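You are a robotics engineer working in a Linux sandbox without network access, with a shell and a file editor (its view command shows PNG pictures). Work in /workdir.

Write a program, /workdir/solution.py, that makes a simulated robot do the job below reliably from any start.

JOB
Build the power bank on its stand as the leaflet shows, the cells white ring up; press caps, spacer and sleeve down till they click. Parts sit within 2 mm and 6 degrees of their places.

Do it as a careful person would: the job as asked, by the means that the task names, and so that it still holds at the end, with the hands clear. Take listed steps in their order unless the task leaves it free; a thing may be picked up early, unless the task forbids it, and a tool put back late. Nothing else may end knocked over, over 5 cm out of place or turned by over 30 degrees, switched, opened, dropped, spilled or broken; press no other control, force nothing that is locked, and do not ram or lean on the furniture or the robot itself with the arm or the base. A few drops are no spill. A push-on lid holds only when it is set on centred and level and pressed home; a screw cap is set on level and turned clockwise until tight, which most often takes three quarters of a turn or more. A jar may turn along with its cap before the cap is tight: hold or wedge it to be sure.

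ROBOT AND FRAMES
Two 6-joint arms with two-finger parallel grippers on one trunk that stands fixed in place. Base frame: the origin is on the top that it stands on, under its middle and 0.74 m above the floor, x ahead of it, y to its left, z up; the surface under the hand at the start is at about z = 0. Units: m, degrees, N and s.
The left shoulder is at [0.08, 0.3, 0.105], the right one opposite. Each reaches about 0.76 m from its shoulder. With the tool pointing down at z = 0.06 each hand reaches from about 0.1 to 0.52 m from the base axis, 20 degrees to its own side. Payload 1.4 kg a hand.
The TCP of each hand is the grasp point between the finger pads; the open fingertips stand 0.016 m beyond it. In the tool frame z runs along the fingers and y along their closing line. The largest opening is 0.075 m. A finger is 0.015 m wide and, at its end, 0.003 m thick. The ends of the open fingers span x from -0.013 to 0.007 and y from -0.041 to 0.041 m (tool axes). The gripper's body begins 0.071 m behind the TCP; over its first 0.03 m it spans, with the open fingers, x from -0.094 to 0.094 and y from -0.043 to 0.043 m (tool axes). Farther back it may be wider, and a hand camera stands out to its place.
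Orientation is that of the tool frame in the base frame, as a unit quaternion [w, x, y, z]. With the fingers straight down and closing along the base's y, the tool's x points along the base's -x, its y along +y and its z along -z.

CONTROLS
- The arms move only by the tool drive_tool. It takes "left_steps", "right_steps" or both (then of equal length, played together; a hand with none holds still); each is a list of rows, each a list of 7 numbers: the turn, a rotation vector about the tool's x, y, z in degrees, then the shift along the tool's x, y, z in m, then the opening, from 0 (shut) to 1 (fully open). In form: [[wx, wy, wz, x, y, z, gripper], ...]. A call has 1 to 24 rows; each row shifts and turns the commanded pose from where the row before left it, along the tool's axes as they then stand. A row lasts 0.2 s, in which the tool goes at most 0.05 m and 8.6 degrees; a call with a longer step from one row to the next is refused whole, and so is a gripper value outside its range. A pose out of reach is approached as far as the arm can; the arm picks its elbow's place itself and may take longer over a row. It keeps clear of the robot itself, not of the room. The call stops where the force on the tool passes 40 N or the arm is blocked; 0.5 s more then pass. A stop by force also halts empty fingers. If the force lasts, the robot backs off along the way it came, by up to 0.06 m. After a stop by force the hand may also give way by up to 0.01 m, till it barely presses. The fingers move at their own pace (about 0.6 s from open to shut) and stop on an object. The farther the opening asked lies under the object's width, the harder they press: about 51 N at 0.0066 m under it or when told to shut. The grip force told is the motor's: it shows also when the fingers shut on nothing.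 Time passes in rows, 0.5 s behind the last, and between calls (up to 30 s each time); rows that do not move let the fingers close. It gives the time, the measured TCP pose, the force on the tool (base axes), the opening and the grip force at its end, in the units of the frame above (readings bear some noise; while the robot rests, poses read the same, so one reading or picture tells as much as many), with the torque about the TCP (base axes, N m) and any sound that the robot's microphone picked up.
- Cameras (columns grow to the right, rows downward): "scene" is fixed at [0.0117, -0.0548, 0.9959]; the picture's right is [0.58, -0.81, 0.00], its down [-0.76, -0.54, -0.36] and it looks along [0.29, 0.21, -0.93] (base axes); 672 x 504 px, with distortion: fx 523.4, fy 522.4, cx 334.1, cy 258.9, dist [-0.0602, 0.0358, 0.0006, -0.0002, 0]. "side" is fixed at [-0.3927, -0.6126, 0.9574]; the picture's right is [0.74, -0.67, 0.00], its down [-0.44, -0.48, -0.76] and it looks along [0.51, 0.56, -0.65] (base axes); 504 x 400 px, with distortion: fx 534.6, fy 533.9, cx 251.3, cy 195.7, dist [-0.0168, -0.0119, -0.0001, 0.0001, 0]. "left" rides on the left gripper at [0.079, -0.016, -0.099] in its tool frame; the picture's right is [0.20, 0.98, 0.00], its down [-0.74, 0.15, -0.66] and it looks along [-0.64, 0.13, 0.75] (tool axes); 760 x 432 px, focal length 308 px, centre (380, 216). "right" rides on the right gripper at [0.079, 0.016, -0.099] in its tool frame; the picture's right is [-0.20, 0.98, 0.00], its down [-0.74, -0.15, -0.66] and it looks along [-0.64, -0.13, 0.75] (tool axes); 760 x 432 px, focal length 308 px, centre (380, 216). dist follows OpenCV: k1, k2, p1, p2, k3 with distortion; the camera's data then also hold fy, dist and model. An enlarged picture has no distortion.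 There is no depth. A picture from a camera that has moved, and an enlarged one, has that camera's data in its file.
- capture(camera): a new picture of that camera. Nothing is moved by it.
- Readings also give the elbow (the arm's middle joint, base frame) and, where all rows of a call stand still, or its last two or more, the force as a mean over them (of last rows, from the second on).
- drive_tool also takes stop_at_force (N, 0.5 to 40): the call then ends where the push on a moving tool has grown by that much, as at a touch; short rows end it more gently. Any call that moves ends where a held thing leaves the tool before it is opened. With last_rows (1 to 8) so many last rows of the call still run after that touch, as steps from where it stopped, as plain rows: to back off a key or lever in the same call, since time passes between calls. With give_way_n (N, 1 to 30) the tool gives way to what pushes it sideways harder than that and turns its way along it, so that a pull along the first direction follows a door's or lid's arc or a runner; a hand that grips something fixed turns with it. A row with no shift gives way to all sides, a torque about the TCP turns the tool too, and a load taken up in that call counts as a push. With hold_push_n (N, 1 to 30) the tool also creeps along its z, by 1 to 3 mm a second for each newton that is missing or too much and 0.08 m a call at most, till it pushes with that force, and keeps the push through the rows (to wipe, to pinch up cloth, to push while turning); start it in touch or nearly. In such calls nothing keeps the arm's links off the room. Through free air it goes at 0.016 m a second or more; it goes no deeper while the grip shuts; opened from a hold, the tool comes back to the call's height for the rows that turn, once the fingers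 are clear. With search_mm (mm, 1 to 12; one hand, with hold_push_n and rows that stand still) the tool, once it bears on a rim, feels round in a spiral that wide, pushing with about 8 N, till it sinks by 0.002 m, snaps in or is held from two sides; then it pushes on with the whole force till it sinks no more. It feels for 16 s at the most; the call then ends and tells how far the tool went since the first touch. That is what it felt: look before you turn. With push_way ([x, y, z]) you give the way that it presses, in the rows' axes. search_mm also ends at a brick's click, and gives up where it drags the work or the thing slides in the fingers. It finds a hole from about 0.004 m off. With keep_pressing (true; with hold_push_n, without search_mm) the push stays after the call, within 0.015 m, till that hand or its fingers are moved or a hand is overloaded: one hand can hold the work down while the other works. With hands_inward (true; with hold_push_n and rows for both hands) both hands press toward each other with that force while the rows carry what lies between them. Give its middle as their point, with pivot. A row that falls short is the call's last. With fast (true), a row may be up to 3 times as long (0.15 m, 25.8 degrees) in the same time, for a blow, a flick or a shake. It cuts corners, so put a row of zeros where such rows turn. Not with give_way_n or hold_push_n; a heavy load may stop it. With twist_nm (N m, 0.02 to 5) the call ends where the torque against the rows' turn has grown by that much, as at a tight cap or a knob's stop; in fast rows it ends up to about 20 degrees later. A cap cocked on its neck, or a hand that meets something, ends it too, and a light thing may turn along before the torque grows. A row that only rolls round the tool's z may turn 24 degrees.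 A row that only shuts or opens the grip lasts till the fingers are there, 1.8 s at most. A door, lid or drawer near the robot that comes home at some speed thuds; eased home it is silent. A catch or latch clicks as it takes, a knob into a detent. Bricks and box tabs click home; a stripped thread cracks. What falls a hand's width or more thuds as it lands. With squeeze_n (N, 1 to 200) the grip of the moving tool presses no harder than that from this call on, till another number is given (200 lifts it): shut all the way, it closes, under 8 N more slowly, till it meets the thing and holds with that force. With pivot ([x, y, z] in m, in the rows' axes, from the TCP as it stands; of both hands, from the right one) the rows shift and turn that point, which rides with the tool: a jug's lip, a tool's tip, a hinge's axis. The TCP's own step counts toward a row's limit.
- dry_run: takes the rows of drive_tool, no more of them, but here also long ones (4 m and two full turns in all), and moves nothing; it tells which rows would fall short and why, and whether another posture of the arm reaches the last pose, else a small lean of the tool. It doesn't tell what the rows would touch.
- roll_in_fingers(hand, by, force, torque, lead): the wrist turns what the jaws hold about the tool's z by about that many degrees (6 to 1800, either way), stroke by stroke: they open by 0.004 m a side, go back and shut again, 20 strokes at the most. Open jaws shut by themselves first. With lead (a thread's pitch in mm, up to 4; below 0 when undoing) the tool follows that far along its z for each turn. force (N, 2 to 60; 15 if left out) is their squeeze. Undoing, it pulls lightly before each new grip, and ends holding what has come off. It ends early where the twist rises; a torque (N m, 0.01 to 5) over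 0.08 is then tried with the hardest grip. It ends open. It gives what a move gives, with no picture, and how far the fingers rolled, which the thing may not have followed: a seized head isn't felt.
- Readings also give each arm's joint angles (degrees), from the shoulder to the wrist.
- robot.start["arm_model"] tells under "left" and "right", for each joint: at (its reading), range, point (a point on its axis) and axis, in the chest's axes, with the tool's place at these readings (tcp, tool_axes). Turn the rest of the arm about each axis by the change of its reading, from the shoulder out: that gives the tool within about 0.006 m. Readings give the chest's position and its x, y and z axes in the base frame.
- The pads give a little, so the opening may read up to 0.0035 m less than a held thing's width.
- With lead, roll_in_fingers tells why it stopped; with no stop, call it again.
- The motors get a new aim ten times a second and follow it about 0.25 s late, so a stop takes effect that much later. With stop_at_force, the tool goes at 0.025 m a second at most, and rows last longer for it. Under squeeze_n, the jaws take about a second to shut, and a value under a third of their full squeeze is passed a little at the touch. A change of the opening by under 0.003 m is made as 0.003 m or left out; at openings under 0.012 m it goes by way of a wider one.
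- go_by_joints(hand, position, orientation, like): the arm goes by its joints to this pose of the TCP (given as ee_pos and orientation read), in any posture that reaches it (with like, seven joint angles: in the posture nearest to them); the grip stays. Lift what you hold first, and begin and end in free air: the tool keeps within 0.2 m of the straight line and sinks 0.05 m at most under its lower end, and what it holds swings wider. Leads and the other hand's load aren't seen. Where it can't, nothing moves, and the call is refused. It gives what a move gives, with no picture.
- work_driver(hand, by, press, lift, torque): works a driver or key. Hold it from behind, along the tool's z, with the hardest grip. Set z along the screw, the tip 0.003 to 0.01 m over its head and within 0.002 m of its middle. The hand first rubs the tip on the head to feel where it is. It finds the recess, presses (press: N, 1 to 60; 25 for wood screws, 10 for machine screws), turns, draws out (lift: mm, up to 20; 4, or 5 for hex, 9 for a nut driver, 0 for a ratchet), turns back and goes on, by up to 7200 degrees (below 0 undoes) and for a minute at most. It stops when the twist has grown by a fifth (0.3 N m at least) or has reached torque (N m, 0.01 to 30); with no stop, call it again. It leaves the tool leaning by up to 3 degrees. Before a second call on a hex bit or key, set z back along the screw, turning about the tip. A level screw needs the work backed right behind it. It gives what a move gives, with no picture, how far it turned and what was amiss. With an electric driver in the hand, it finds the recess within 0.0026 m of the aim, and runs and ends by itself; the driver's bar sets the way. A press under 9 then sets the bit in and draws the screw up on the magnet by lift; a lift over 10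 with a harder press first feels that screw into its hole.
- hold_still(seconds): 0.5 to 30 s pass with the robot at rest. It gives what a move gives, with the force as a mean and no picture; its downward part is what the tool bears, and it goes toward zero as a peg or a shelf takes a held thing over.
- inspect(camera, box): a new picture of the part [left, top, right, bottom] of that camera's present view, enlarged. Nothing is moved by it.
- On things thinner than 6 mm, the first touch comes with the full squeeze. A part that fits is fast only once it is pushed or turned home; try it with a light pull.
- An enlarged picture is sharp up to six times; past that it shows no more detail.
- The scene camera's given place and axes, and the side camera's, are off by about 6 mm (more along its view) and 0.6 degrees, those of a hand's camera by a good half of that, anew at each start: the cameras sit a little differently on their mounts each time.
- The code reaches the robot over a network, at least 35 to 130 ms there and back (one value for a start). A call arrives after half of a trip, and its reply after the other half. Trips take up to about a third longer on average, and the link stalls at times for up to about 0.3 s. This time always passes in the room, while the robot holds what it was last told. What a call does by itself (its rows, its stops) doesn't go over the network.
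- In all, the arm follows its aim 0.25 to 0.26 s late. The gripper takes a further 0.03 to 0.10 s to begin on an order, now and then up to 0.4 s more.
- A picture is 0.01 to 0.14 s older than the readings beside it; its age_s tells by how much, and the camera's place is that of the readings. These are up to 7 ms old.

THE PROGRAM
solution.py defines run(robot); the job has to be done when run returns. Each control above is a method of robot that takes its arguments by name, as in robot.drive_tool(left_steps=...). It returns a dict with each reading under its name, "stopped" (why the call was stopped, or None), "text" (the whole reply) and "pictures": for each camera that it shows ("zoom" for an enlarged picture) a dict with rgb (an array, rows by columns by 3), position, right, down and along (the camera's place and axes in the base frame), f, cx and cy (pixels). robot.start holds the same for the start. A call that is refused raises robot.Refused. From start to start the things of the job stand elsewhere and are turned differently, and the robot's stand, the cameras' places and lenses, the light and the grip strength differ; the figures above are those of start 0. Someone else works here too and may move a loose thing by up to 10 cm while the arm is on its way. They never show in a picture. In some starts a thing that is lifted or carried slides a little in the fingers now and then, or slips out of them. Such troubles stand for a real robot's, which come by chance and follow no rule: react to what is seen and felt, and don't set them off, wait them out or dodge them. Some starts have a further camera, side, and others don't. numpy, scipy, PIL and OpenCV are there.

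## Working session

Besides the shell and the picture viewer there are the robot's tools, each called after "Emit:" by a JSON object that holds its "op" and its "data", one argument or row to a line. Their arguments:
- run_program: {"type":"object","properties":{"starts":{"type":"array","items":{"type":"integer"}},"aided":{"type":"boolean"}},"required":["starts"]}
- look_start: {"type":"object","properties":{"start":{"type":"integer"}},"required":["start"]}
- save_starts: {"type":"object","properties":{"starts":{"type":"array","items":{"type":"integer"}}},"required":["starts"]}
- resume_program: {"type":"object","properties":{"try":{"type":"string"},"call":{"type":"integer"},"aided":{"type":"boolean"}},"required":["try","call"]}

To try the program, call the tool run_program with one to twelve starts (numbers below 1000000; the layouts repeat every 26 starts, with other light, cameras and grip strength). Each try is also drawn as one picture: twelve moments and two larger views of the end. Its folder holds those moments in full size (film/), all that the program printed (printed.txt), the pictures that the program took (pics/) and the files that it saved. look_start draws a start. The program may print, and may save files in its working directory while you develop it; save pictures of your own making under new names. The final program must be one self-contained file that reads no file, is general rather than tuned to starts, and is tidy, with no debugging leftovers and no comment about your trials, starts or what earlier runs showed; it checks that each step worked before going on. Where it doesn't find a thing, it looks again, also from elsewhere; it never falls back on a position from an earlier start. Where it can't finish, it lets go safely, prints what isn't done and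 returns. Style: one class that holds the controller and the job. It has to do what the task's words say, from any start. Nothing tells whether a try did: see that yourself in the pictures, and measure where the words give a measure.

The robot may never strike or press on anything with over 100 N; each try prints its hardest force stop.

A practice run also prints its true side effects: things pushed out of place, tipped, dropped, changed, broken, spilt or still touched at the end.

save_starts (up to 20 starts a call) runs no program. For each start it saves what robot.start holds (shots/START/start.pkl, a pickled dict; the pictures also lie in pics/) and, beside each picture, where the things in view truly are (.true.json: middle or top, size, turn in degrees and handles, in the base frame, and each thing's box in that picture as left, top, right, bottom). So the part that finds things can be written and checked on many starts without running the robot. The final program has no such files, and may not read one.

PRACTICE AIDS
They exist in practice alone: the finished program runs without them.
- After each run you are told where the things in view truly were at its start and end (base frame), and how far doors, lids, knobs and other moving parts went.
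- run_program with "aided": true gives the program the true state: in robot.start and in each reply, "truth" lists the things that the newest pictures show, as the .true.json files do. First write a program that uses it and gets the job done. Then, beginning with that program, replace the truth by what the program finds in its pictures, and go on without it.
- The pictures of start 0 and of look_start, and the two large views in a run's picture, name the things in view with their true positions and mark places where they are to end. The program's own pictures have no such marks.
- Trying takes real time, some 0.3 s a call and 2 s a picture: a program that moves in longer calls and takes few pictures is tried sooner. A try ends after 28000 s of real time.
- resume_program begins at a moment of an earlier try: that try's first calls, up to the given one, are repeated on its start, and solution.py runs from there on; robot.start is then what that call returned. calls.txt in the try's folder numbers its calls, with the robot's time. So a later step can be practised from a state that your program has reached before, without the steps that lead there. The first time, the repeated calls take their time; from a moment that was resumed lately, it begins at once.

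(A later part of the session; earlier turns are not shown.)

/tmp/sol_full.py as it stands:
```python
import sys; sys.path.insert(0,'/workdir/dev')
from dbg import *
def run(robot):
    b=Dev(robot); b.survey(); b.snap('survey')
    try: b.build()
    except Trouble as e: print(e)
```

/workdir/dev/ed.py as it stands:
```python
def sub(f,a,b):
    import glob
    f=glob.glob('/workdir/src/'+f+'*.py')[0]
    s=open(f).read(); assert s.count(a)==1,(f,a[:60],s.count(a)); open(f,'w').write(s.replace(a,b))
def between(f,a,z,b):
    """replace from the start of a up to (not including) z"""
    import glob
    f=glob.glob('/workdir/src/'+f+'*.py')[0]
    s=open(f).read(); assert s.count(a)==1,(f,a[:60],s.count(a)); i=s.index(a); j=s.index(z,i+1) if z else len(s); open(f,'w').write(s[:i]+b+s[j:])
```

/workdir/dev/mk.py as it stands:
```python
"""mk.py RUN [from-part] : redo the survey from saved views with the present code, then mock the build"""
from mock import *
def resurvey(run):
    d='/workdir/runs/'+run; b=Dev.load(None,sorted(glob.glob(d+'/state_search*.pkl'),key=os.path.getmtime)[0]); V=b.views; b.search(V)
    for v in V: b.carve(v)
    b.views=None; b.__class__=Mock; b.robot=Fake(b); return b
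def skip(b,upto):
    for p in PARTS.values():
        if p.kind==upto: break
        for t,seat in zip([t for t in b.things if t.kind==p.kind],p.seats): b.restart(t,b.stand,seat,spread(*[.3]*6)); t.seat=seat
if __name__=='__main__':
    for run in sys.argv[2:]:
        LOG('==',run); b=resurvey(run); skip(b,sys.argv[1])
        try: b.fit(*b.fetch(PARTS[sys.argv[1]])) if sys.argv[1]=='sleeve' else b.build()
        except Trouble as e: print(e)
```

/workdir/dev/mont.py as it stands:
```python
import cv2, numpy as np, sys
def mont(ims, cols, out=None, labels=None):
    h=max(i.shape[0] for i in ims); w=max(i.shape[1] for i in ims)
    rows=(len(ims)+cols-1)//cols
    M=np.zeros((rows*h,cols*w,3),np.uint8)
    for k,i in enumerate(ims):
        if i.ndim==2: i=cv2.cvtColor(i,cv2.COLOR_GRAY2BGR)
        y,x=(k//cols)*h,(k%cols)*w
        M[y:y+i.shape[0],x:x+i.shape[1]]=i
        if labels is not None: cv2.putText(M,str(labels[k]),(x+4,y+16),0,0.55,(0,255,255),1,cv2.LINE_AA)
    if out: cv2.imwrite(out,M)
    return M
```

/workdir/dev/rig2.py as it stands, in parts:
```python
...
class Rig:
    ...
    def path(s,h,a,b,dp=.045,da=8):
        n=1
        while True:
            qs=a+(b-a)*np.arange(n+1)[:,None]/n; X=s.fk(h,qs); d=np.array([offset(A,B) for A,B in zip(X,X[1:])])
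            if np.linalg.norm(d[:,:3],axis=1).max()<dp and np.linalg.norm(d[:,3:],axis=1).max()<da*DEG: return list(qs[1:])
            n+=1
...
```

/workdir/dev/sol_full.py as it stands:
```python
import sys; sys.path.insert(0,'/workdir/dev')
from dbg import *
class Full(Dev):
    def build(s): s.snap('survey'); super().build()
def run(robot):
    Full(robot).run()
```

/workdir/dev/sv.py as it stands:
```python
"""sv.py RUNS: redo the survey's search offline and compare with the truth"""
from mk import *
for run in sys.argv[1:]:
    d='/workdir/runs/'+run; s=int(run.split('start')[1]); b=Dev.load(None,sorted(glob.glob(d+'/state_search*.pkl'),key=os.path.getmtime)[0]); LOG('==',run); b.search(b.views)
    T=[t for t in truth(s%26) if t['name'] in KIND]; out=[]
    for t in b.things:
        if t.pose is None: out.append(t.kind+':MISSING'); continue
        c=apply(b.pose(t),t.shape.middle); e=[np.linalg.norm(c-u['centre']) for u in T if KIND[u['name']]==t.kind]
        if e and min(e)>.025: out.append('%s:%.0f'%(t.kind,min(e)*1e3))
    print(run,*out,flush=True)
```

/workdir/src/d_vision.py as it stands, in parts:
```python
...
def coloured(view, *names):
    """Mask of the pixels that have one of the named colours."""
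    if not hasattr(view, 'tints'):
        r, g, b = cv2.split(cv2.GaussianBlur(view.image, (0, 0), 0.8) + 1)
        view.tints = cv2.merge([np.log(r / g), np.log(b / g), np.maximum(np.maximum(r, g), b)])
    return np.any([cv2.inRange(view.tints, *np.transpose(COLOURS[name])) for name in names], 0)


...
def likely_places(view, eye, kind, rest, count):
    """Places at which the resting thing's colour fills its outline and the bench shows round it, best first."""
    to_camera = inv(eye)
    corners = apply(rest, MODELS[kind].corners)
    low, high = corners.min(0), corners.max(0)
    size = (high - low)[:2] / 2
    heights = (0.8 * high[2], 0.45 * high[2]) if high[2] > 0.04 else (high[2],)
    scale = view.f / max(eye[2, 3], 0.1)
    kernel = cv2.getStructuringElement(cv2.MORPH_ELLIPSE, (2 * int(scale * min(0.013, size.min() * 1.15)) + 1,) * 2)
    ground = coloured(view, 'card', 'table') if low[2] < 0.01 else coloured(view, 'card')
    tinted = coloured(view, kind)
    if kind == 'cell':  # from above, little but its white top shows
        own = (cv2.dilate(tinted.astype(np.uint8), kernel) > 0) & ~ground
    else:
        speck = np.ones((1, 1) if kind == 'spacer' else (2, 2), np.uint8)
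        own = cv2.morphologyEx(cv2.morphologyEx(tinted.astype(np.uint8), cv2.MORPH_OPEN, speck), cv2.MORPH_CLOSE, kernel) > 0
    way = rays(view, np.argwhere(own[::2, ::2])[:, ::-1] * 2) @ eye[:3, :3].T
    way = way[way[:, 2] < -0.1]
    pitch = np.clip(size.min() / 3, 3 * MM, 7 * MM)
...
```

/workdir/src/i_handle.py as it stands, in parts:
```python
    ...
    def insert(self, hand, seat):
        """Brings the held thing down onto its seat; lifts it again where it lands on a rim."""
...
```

```bash
cd /workdir; cat dev/dbg.py; cat dev/lib.py; cat dev/make.py; cat dev/sol_drop.py
```

```text
from lib import *
import lib,os
U=np.array([MM]*3+[DEG]*3)
class Counter:
    def __init__(s,robot,n=0): s._r=robot; s.n=n; s.start=robot.start; s.Refused=robot.Refused; s.last=robot.start; s.truth={}
    def __getattr__(s,k):
        f=getattr(s._r,k)
        def g(**kw):
            s.n+=1; r=f(**kw)
            if r.get('truth'): s.seen=r['truth']
            if 'text' in r and k not in('inspect','capture'):
                t=[l for l in r['text'].split('\n') if not l.startswith(('left_','right_','chest','clock','truth','stops so far')) and 'allow a turn' not in l]
                if any(t): LOG('   TEXT',' | '.join(t)[:300])
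            return r
        return g
_log=[None]
def LOG(*a):
    if _log[0] is None: _log[0]=open('log.txt','w')
    print(*a,file=_log[0],flush=True)
def f2(a,n=2): return '['+' '.join(f'{x:.{n}f}' for x in np.ravel(a))+']'
def pack(v): return Record(**{**{k:x for k,x in v.__dict__.items() if k not in('tints','coarse')},'image':cv2.imencode('.jpg',np.clip(v.image*.8,0,255).astype(np.uint8),[1,97,cv2.IMWRITE_JPEG_SAMPLING_FACTOR,cv2.IMWRITE_JPEG_SAMPLING_FACTOR_444])[1]})
class Dev(PowerBankBuilder):
    keep=True
    def __init__(s,robot):
        super().__init__(Counter(robot)); s.obs=[]
    def note(s,what,*a):
        n=s.robot.n
        if what in('observe','fingers','adopt'):
            view,thing,Z,fit,good=a
            LOG(n,what,thing.kind,getattr(view.camera,'name','kept'),'f%d'%view.f,'OK' if good else 'NO',*(['None'] if fit is None else ['m%.2f s%.2f'%(fit.match,fit.share),f2(offset(Z,fit.pose)/U,1)]))
            if s.keep and view.image.shape[0]<1000:
                if not hasattr(view,'id'):
                    view.id=len(glob.glob('view*.jpg')); cv2.imwrite('view%03d.jpg'%view.id,np.clip(view.image[...,::-1]*.8,0,255).astype(np.uint8),[1,96])
                with open('obs.pkl','ab') as f: pickle.dump(dict(n=n,id=view.id,f=view.f,centre=view.centre,kind=thing.kind,Z=Z,fit=fit,good=good,held=any(thing.parent is h for h in s.hands),built=getattr(thing,'seat',None) is not None,
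                    blockers=[(Y,next((k for k in MODELS if MODELS[k] is m),None) or m.bodies[0][0][0,1]*2-.00036,g) for Y,m,g in (s.blockers(view,thing,Z) if what!='fingers' else [])]),f)
        elif what=='closeup':
            if s.keep:
                s.views=[pack(v) for v in a[1]+a[2]+a[3]]; s.extra=(s.things.index(a[0]) if False else [t is a[0] for t in s.things].index(True),a[4],s.true(a[0])); s.snap('close%d'%n); s.views=None
        elif what=='route': LOG(n,'route',a[0].name,'%.1f'%(a[1]*1e3),f2(np.array(a[2])[:,:3]/DEG,0))
        elif what=='plan':
            l=a[0]; g=s.pose(l.thing)@l.turn@l.grip@l.skew; LOG(n,'PLAN',l.thing.kind,f2(s.pose(l.thing)[:3,3]*1e3,0),'tilt %.0f'%(tilt_of(s.pose(l.thing))/DEG),l.hand.name,'w%.0f'%(l.width*1e3),'skew',f2(rotvec(l.skew[:3,:3])[::2]/DEG,0),'tip',f2(apply(l.grip,EZ*TIP)*1e3,0),'lean %.0f roll %.0f cost %.1f'%(np.arcsin(-g[2,0])/DEG,np.arcsin(g[2,1])/DEG,l.cost),'seat %.0f/%d'%(l.seat[0,3]*1e3,l.seat[0,0]) if l.seat is not None else 'aside')
        elif what=='misfit': LOG(n,what,a[0].kind,f2(a[1]/U,1),'F',f2([s.push(h) for h in s.hands if h.held],1))
        elif what=='done': s.tell(a[0].kind); s.snap('%s%d'%(a[0].kind.replace(' ',''),len(s.built(a[0].kind))))
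        else: LOG(n,what,*[x.kind if hasattr(x,'kind') else f2(x/U) if np.shape(x)==(6,) else f2(x*1e3,0) if np.shape(x)==(3,) else '%.2f'%(x*1e3) if isinstance(x,float) else x for x in a])
    def follow(s,hand,goals,scatter=2.,**o):
        r0=hand.read
        try: super().follow(hand,goals,scatter,**o)
        finally: LOG(s.robot.n,'   mv',hand.name[0],len(goals),'t%.0f'%s.reading['clock'],'d',f2((goals[-1]-r0)/DEG,1),'miss',f2((hand.read-goals[-1])/DEG),'F',f2(s.reading[hand.name+'_contact_force'],1))
    def send(s,hand,aims,**o):
        r0,a0=hand.read,hand.aim
        try: super().send(hand,aims,**o)
        finally:
            if s.keep:
                with open('moves.pkl','ab') as f: pickle.dump(dict(n=s.robot.n,hand=hand.name,r0=r0,a0=a0,aims=np.array(aims),r1=hand.read,held=hand.held and hand.held.kind,F=s.reading[hand.name+'_contact_force'],T=s.reading[hand.name+'_torque'],who=[sys._getframe(k).f_code.co_name for k in (1,2,3,4)],stop=s.reading['stopped'],sag=hand.sag,fr=hand.friction,t=s.reading['clock']),f)
    def search(s,views):
        if not isinstance(s.robot,Record):
            s.views=[pack(v) for v in views]
            s.snap('search%d'%s.robot.n); s.views=None
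        return super().search(views)
    def true(s,t):
        T=[u for u in getattr(s.robot,'seen',None) or [] if KIND.get(u['name'])==t.kind]
        if not T or t.pose is None: return None
        c=apply(s.pose(t),t.shape.middle); u=min(T,key=lambda u:np.linalg.norm(c-u['centre']))
        LOG('   TRUTH',t.kind,f2(np.array(u['centre'])*1e3,0),'z',u['foot_top_z'],'yaw',u['yaw'],'tilt',u.get('tilt'),'| est',f2(c*1e3,0),'yaw %.0f tilt %.0f'%(yaw_of(s.pose(t))/DEG,tilt_of(s.pose(t))/DEG)); return u
    def identify(s,t,*a):
        r=super().identify(t,*a); LOG(s.robot.n,'IDENT',r); s.true(t); return r
    def tell(s,*kinds):
        T=getattr(s.robot,'seen',None)
        if not T: return
        st=[t for t in T if 'stand' in t['name']]
        if st: s.tstand=st[0]
        S=inv(flat(*s.tstand['centre'][:2],0,s.tstand['yaw']*DEG))
        for t in T:
            c=apply(S,t['centre'])
            if KIND.get(t['name']) in kinds and np.linalg.norm(c[:2])<.07: LOG('   TRUE',KIND[t['name']],f2(c*1e3,1),t['foot_top_z'],'yaw',(t['yaw']-s.tstand['yaw']+90)%180-90,'tilt',t.get('tilt'))
    def snap(s,tag):
        r=s.robot; s.robot=None; sb=s.__dict__.pop('setbacks',None); s.n=r.n; fl=s.field; s.field=None; rd=s.reading; s.reading={k:v for k,v in rd.items() if k!='pictures'}
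        pickle.dump(s.__dict__,open(f'state_{tag}.pkl','wb')); s.robot=r; s.setbacks=sb; s.field=fl; s.reading=rd; LOG('SNAP',tag,r.n)
    @classmethod
    def load(c,robot,path):
        s=c.__new__(c); s.__dict__=pickle.load(open(path,'rb')); s.robot=Counter(robot,s.n) if robot else Record(n=0)
        s.setbacks=(Trouble,np.linalg.LinAlgError)+((robot.Refused,) if robot else ())
        for t in s.things:
            t.shape=MODELS[t.kind]; t.part=PARTS[t.kind]
            if not hasattr(t,'seat'): t.seat=np.eye(4) if t.kind=='stand' else None if not t.built else min((x@F for x in t.part.seats for F in FLIPS),key=lambda X:np.abs(X-t.pose).sum())
        if not any(t.kind=='holder' for t in s.things): s.things.insert(7,s.new_node('holder',None,None,np.eye(6),shape=MODELS['holder'],part=PARTS['holder'],seat=None,last=None))
        s.__dict__.setdefault('clicks',0); s.__dict__.setdefault('caution',.004); s.__dict__.setdefault('failures',[]); s.__dict__.setdefault('attempt',None); s.__dict__.setdefault('cards',np.zeros(COLUMNS.shape[:2],bool))
        for t in s.things: t.__dict__.setdefault('last',None); t.__dict__.setdefault('tried',[]); t.__dict__.setdefault('strayed',False)
        for h in s.hands:
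            h.__dict__.setdefault('anchored',True)
            if not hasattr(h,'lag_cov'): h.lag_cov=np.tile(np.diag([0.3 * DEG, 0.15 * DEG]) ** 2, (6, 1, 1))
        for v in getattr(s,'views',None) or []: v.image=cv2.imdecode(v.image,1).astype(np.float32)/.8
        if not robot: s.keep=False
        elif 'left_joint angles' in robot.start:
            old=s.reading; s.reading=robot.start
            d=max(np.abs(s.joints(h.name)-h.read).max()/DEG+100*abs(s.width(h)-old[h.name+'_width'])*5 for h in s.hands); LOG('LOAD diff %.2f'%d)
            assert d<2,'replay diverged %.1f'%d
            s.take_reading(robot.start)
        else: s.reading=dict(s.reading)
        return s

class Dropper(Dev):
    """opens the fingers somewhere on a carry"""
    chance=0.; rng=np.random.default_rng()
    def send(s,hand,aims,**o):
        who=[sys._getframe(k).f_code.co_name for k in (1,2,3,4) ]
        if hand.held and s.chance and ('rise' in who or 'travel' in who) and s.rng.random()<(s.chance*.25 if 'rise' in who else s.chance):
            k=s.rng.integers(min(3,len(aims)-1),len(aims)); rows=[]; keep=hand.opening; s.chance=0
            X=forward(hand.base,np.array([hand.aim]+list(aims[:k+2])))
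            for j,(A,B) in enumerate(zip(X,X[1:])):
                d=offset(A,B); rows.append([*(d[3:]/DEG).tolist(),*d[:3].tolist(),(keep if j<k-1 else s.width(hand)+.005)/.075])
            for f in range(0,len(rows),24): s.take_reading(s.robot.drive_tool(**{hand.name+'_steps':rows[f:f+24]}))
            hand.aim=aims[:k+2][-1]; hand.opening=s.width(hand); LOG(s.robot.n,'INJECT',who[2:],k,len(aims),s.reading['text'].count('thud'))
            s.lose(hand); raise Trouble('injected drop')
        return super().send(hand,aims,**o)
    only=None
    def loose(s,part): return [s.only] if s.only is not None else super().loose(part)
import glob,pickle,time,sys
import linecache
_src=''.join(open(_f).read() for _f in sorted(glob.glob('/workdir/src/*.py'))); linecache.cache['ALL']=(len(_src),None,_src.splitlines(True),'ALL'); exec(compile(_src,'ALL','exec'))
np.set_printoptions(precision=3,suppress=True,linewidth=200)
from mont import mont
from tr import truth
KIND={'steel assembly stand':'stand','black foot cap':'foot cap','copper contact plate':'plate','white cell spacer':'spacer','purple round cell':'cell','red cell bridge':'bridge','green charger board':'board','blue metal sleeve':'sleeve','grey top cap':'top cap','orange dust cap':'dust cap'}
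def rpose(r,h):
    w,x,y,z=r[h+'_orientation']; return frame(Rotation.from_quat([x,y,z,w]).as_matrix(),r[h+'_ee_pos'])
def mkview(c,gain=None):
    g=table_gain(c['rgb']) if gain is None else gain
    if g is None: g=np.ones(3,np.float32)
    return Record(image=c['rgb'].astype(np.float32)*g.astype(np.float32),f=c['f'],centre=np.array([c['cx'],c['cy']])-.5,pose=camera_pose(c),gain=g)
def draw(v,items,k=1,gamma=1):
    im=(255*np.clip(v.image[...,::-1]/255,0,1)**gamma).astype(np.uint8)
    if k!=1: im=cv2.resize(im,None,fx=k,fy=k,interpolation=cv2.INTER_CUBIC)
    im=np.ascontiguousarray(im)
    for it in items:
        X,sh=it[:2]; P=outline(v,X,sh,4/k,it[2] if len(it)>2 else ())[0]
        for p in np.round((pixels(v,apply(X,P))+.5)*k-.5).astype(int): im[p[1],p[0]]=(0,255,255)
    return im
def cropat(v,X,im,half,k=1):
    c=pixels(v,X[:3,3])*k; return cv2.getRectSubPix(im,(2*half[0],2*half[1]),(float(round(c[0])),float(round(c[1]))))
def tpose(t):
    k=KIND[t['name']]; x,y,z=t['centre']
    if k=='sleeve' and t['foot_top_z'][1]-t['foot_top_z'][0]<.05:
        return flat(x,y,.0147,t['yaw']*DEG)@turn(EX,np.pi/2)@shift(z=-.043)
    return flat(x,y,t['foot_top_z'][0],t['yaw']*DEG)
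"""make.py [out] : concatenates src/ into one file without the logging hook"""
import glob,re,sys,ast
s=''.join(open(f).read() for f in sorted(glob.glob('/workdir/src/*.py')))
s=s.replace("\n    def note(self, *what):\n        pass\n","")
s=re.sub(r"^ *self\.note\(.*\)\n","",s,flags=re.M)
assert 'note(' not in s
ast.parse(s)
open(sys.argv[1] if len(sys.argv)>1 else '/workdir/solution.py','w').write(s)
print(len(s.splitlines()),'lines; longest',max(map(len,s.splitlines())))
import sys; sys.path.insert(0,'/workdir/dev')
from dbg import *
KINDS=["dust cap","plate","board","dust cap","foot cap","cell"]
def run(robot):
    b=Dropper(robot); b.survey(); b.snap('survey')
    for kind in KINDS:
        part=PARTS[kind]; t=None
        try:
            things=[t for t in b.found(kind) if not hasattr(t,'done')]
            leg=min((b.plan(t) for t in things),key=lambda l:l.cost); b.note('plan',leg); t=leg.thing; t.done=1
            b.pick(leg)
            b.chance=1
            X=b.pose(b.stand)@leg.seat@shift(y=.065,z=.1) if leg.seat is not None else shift(z=.1)@b.resting_spot(leg.hand)[0]
            b.travel(leg.hand,b.posture(leg.hand,X@inv(t.pose)))
        except (Trouble,robot.Refused) as e: LOG('TROUBLE',e)
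        b.chance=0
        for attempt in range(3):
            try:
                b.recover()
                if t is None or t.pose is None: continue
                b.only=t
                hand,seat=b.fetch(part)
                b.regard(hand,b.pose(b.stand)@seat@shift(z=.06),(0.065,-0.065)); b.true(t)
                LOG('FETCHED',kind); print('fetched',kind,attempt)
                b.put_down(hand,b.resting_spot(hand)[0]); b.true(t)
                break
            except (Trouble,robot.Refused) as e: LOG('TROUBLE2',e); print(kind,e)
        try: b.let_go()
        except (Trouble,robot.Refused) as e: LOG('TROUBLE3',e)
        for t in b.things:
            if t.last is not None: t.last=None; t.pose=shift(z=-1) if t.pose is None else t.pose; t.done=1
```

```bash
cd /workdir/dev; export OMP_NUM_THREADS=1; ls ../runs/*/state_search*.pkl | cut -d/ -f3 | sort -u | tr '\n' ' '; echo; (time python3 sv.py 046_start23 046_start15 046_start16 046_start18 046_start19 046_start20 046_start22 046_start24 045_start5 045_start6 > /tmp/sv1.txt 2>&1 &  python3 sv.py 039_start0 035_start1 040_start2 040_start3 036_start4 033_start7 040_start8 036_start9 033_start10 039_start11 039_start14 036_start17 033_start21 > /tmp/sv2.txt 2>&1; wait) 2>&1 | tail -3; cat /tmp/sv1.txt /tmp/sv2.txt
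```

```text
017_start0 017_start19 018_start0 020_start0 028_start0 029_start10 029_start21 029_start3 029_start7 032_start10 032_start21 032_start3 032_start7 033_start10 033_start21 033_start3 033_start7 034_start1 034_start17 034_start4 034_start9 035_start1 035_start17 035_start4 035_start9 036_start17 036_start4 036_start5 036_start9 039_start0 039_start11 039_start14 039_start5 040_start2 040_start3 040_start6 040_start8 044_start5 044_start6 045_start5 045_start6 046_start15 046_start16 046_start18 046_start19 046_start20 046_start22 046_start23 046_start24 
real	2m16.452s
user	2m14.460s
sys	0m0.645s
046_start23 stand:MISSING
046_start15 stand:MISSING spacer:MISSING
046_start16 stand:MISSING
046_start18 stand:MISSING
046_start19 stand:MISSING spacer:MISSING
046_start20 stand:MISSING
046_start22 stand:MISSING top cap:MISSING cell:MISSING cell:MISSING
046_start24 stand:MISSING
045_start5 stand:MISSING
045_start6 stand:MISSING
039_start0 stand:MISSING
035_start1 stand:MISSING
040_start2 stand:MISSING plate:25 board:28 foot cap:27
040_start3 stand:MISSING
036_start4 stand:MISSING
033_start7 stand:MISSING
040_start8 stand:MISSING
036_start9 stand:MISSING
033_start10 stand:MISSING
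039_start11 stand:MISSING
039_start14 stand:MISSING
036_start17 stand:MISSING
033_start21 stand:MISSING
```

```bash
cd /workdir; python3 - <<'E'
import sys; sys.path.insert(0,'dev')
from ed import *
sub('d',"""coloured(view, 'card', 'table') if low[2] < 0.01 else coloured(view, 'card')
""","""coloured(view, 'card') if low[2] > 0.01 and kind != 'stand' else coloured(view, 'card', 'table')
""")
E
cd dev; export OMP_NUM_THREADS=1; (python3 sv.py 046_start23 046_start15 046_start16 046_start18 046_start19 046_start20 046_start22 046_start24 045_start5 045_start6 > /tmp/sv1.txt 2>&1 &  python3 sv.py 039_start0 035_start1 040_start2 040_start3 036_start4 033_start7 040_start8 036_start9 033_start10 039_start11 039_start14 036_start17 033_start21 > /tmp/sv2.txt 2>&1; wait); cat /tmp/sv1.txt /tmp/sv2.txt; ls ../runs/046_start22/state_search* ../runs/046_start19/state_search*
```

```text
046_start23
046_start15 spacer:MISSING
046_start16
046_start18
046_start19 spacer:MISSING
046_start20
046_start22 top cap:MISSING cell:MISSING cell:MISSING
046_start24
045_start5
045_start6
039_start0
035_start1
040_start2 board:28 foot cap:25
040_start3
036_start4
033_start7
040_start8
036_start9
033_start10
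039_start11
039_start14
036_start17
033_start21
../runs/046_start19/state_search232.pkl
../runs/046_start19/state_search36.pkl
../runs/046_start19/state_search476.pkl
../runs/046_start19/state_search64.pkl
../runs/046_start22/state_search265.pkl
../runs/046_start22/state_search314.pkl
../runs/046_start22/state_search342.pkl
../runs/046_start22/state_search36.pkl
../runs/046_start22/state_search477.pkl
../runs/046_start22/state_search489.pkl
../runs/046_start22/state_search513.pkl
../runs/046_start22/state_search538.pkl
../runs/046_start22/state_search64.pkl
```

```bash
cd /workdir; ls runs/046_start15/state_search*; export OMP_NUM_THREADS=1; cat dev/mock.py; (time python3 dev/mk.py "foot cap" 046_start18 046_start23 046_start16 ) 2>&1 | tail -20; grep -c . /tmp/mock.log
```

```text
runs/046_start15/state_search158.pkl
runs/046_start15/state_search36.pkl
runs/046_start15/state_search376.pkl
runs/046_start15/state_search64.pkl
from ana import *
import dbg
dbg._log[0]=open('/tmp/mock.log','w')
import inspect
exec(inspect.getsource(inverse).replace('def inverse','def inverse2').replace('0.98','0.9999'))
class Fake:
    Refused=KeyError
    def __init__(s,b):
        s.b=b; s.n=0; s.r=dict(b.reading); s.cmd={h.name:forward(h.base,h.aim) for h in b.hands}; s.q={h.name:h.read.copy() for h in b.hands}
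    def dry_run(s,**kw): return dict(text='')
    def go_by_joints(s,**kw): return dict(s.r,text='')
    def drive_tool(s,**kw):
        s.n+=1
        for h in BASES:
            rows=kw.get(h+'_steps',[]); assert len(rows)<=24
            for r in rows:
                assert np.linalg.norm(r[:3])<=8.6 and np.linalg.norm(r[3:6])<=.05 and 0<=r[6]<=1,r
                s.cmd[h]=nudge(s.cmd[h],np.r_[r[3:6],np.array(r[:3])*DEG]); c=inverse2(BASES[h],s.cmd[h])
                if not slack(c)>-1.5*DEG: LOG('OUT OF REACH',f2(c/DEG)); s.r['text']='out of reach'; s.cmd[h]=forward(BASES[h],s.q[h]); return dict(s.r)
                s.q[h]=np.clip(s.q[h],c-FRICTION,c+FRICTION); s.r['clock']+=.2
                s.r[h+'_width']=r[6]*.075 if r[6] else getattr(s.b,'expected',0)
            q=s.q[h]/DEG*SIGNS[h]+[0,0,90,0,90,0]; s.r[h+'_joint angles']=list(np.insert(q,2,0).round(1))
        s.r['text']=''; s.r['stopped']=None; return dict(s.r)
class Mock(Dev):
    def photograph(s,camera,things=()): s.robot.n+=1; return Record(camera=camera)
    def read_label(s,v,t): pass
    def study_fingers(s,h): pass
    def press(s,hand): s.clicks+=1
    def observe(s,view,thing,least=.6,moves=None): s.expect(view.camera,thing,s.relative(view.camera,thing)[0],.2,.2,.2,.2,.2,.2); return True
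    def carve(s,v): pass
    def close_on(s,hand,thing,w,*a): s.expected=w; return super().close_on(hand,thing,w,*a)
    def snap(s,t): pass
def mock(path):
    b=Mock.load(None,path); b.robot=Fake(b); return b

real	1m13.498s
user	1m13.287s
sys	0m1.060s
1263
```

```bash
cd /workdir; cp dev/sol_full.py solution.py; rm -rf /tmp/src_048; cp -r src /tmp/src_048; df -h /workdir | tail -1; du -sh runs
```

```text
/dev/vda        252G  7.8G   74G  10% /
6.1G	runs
```

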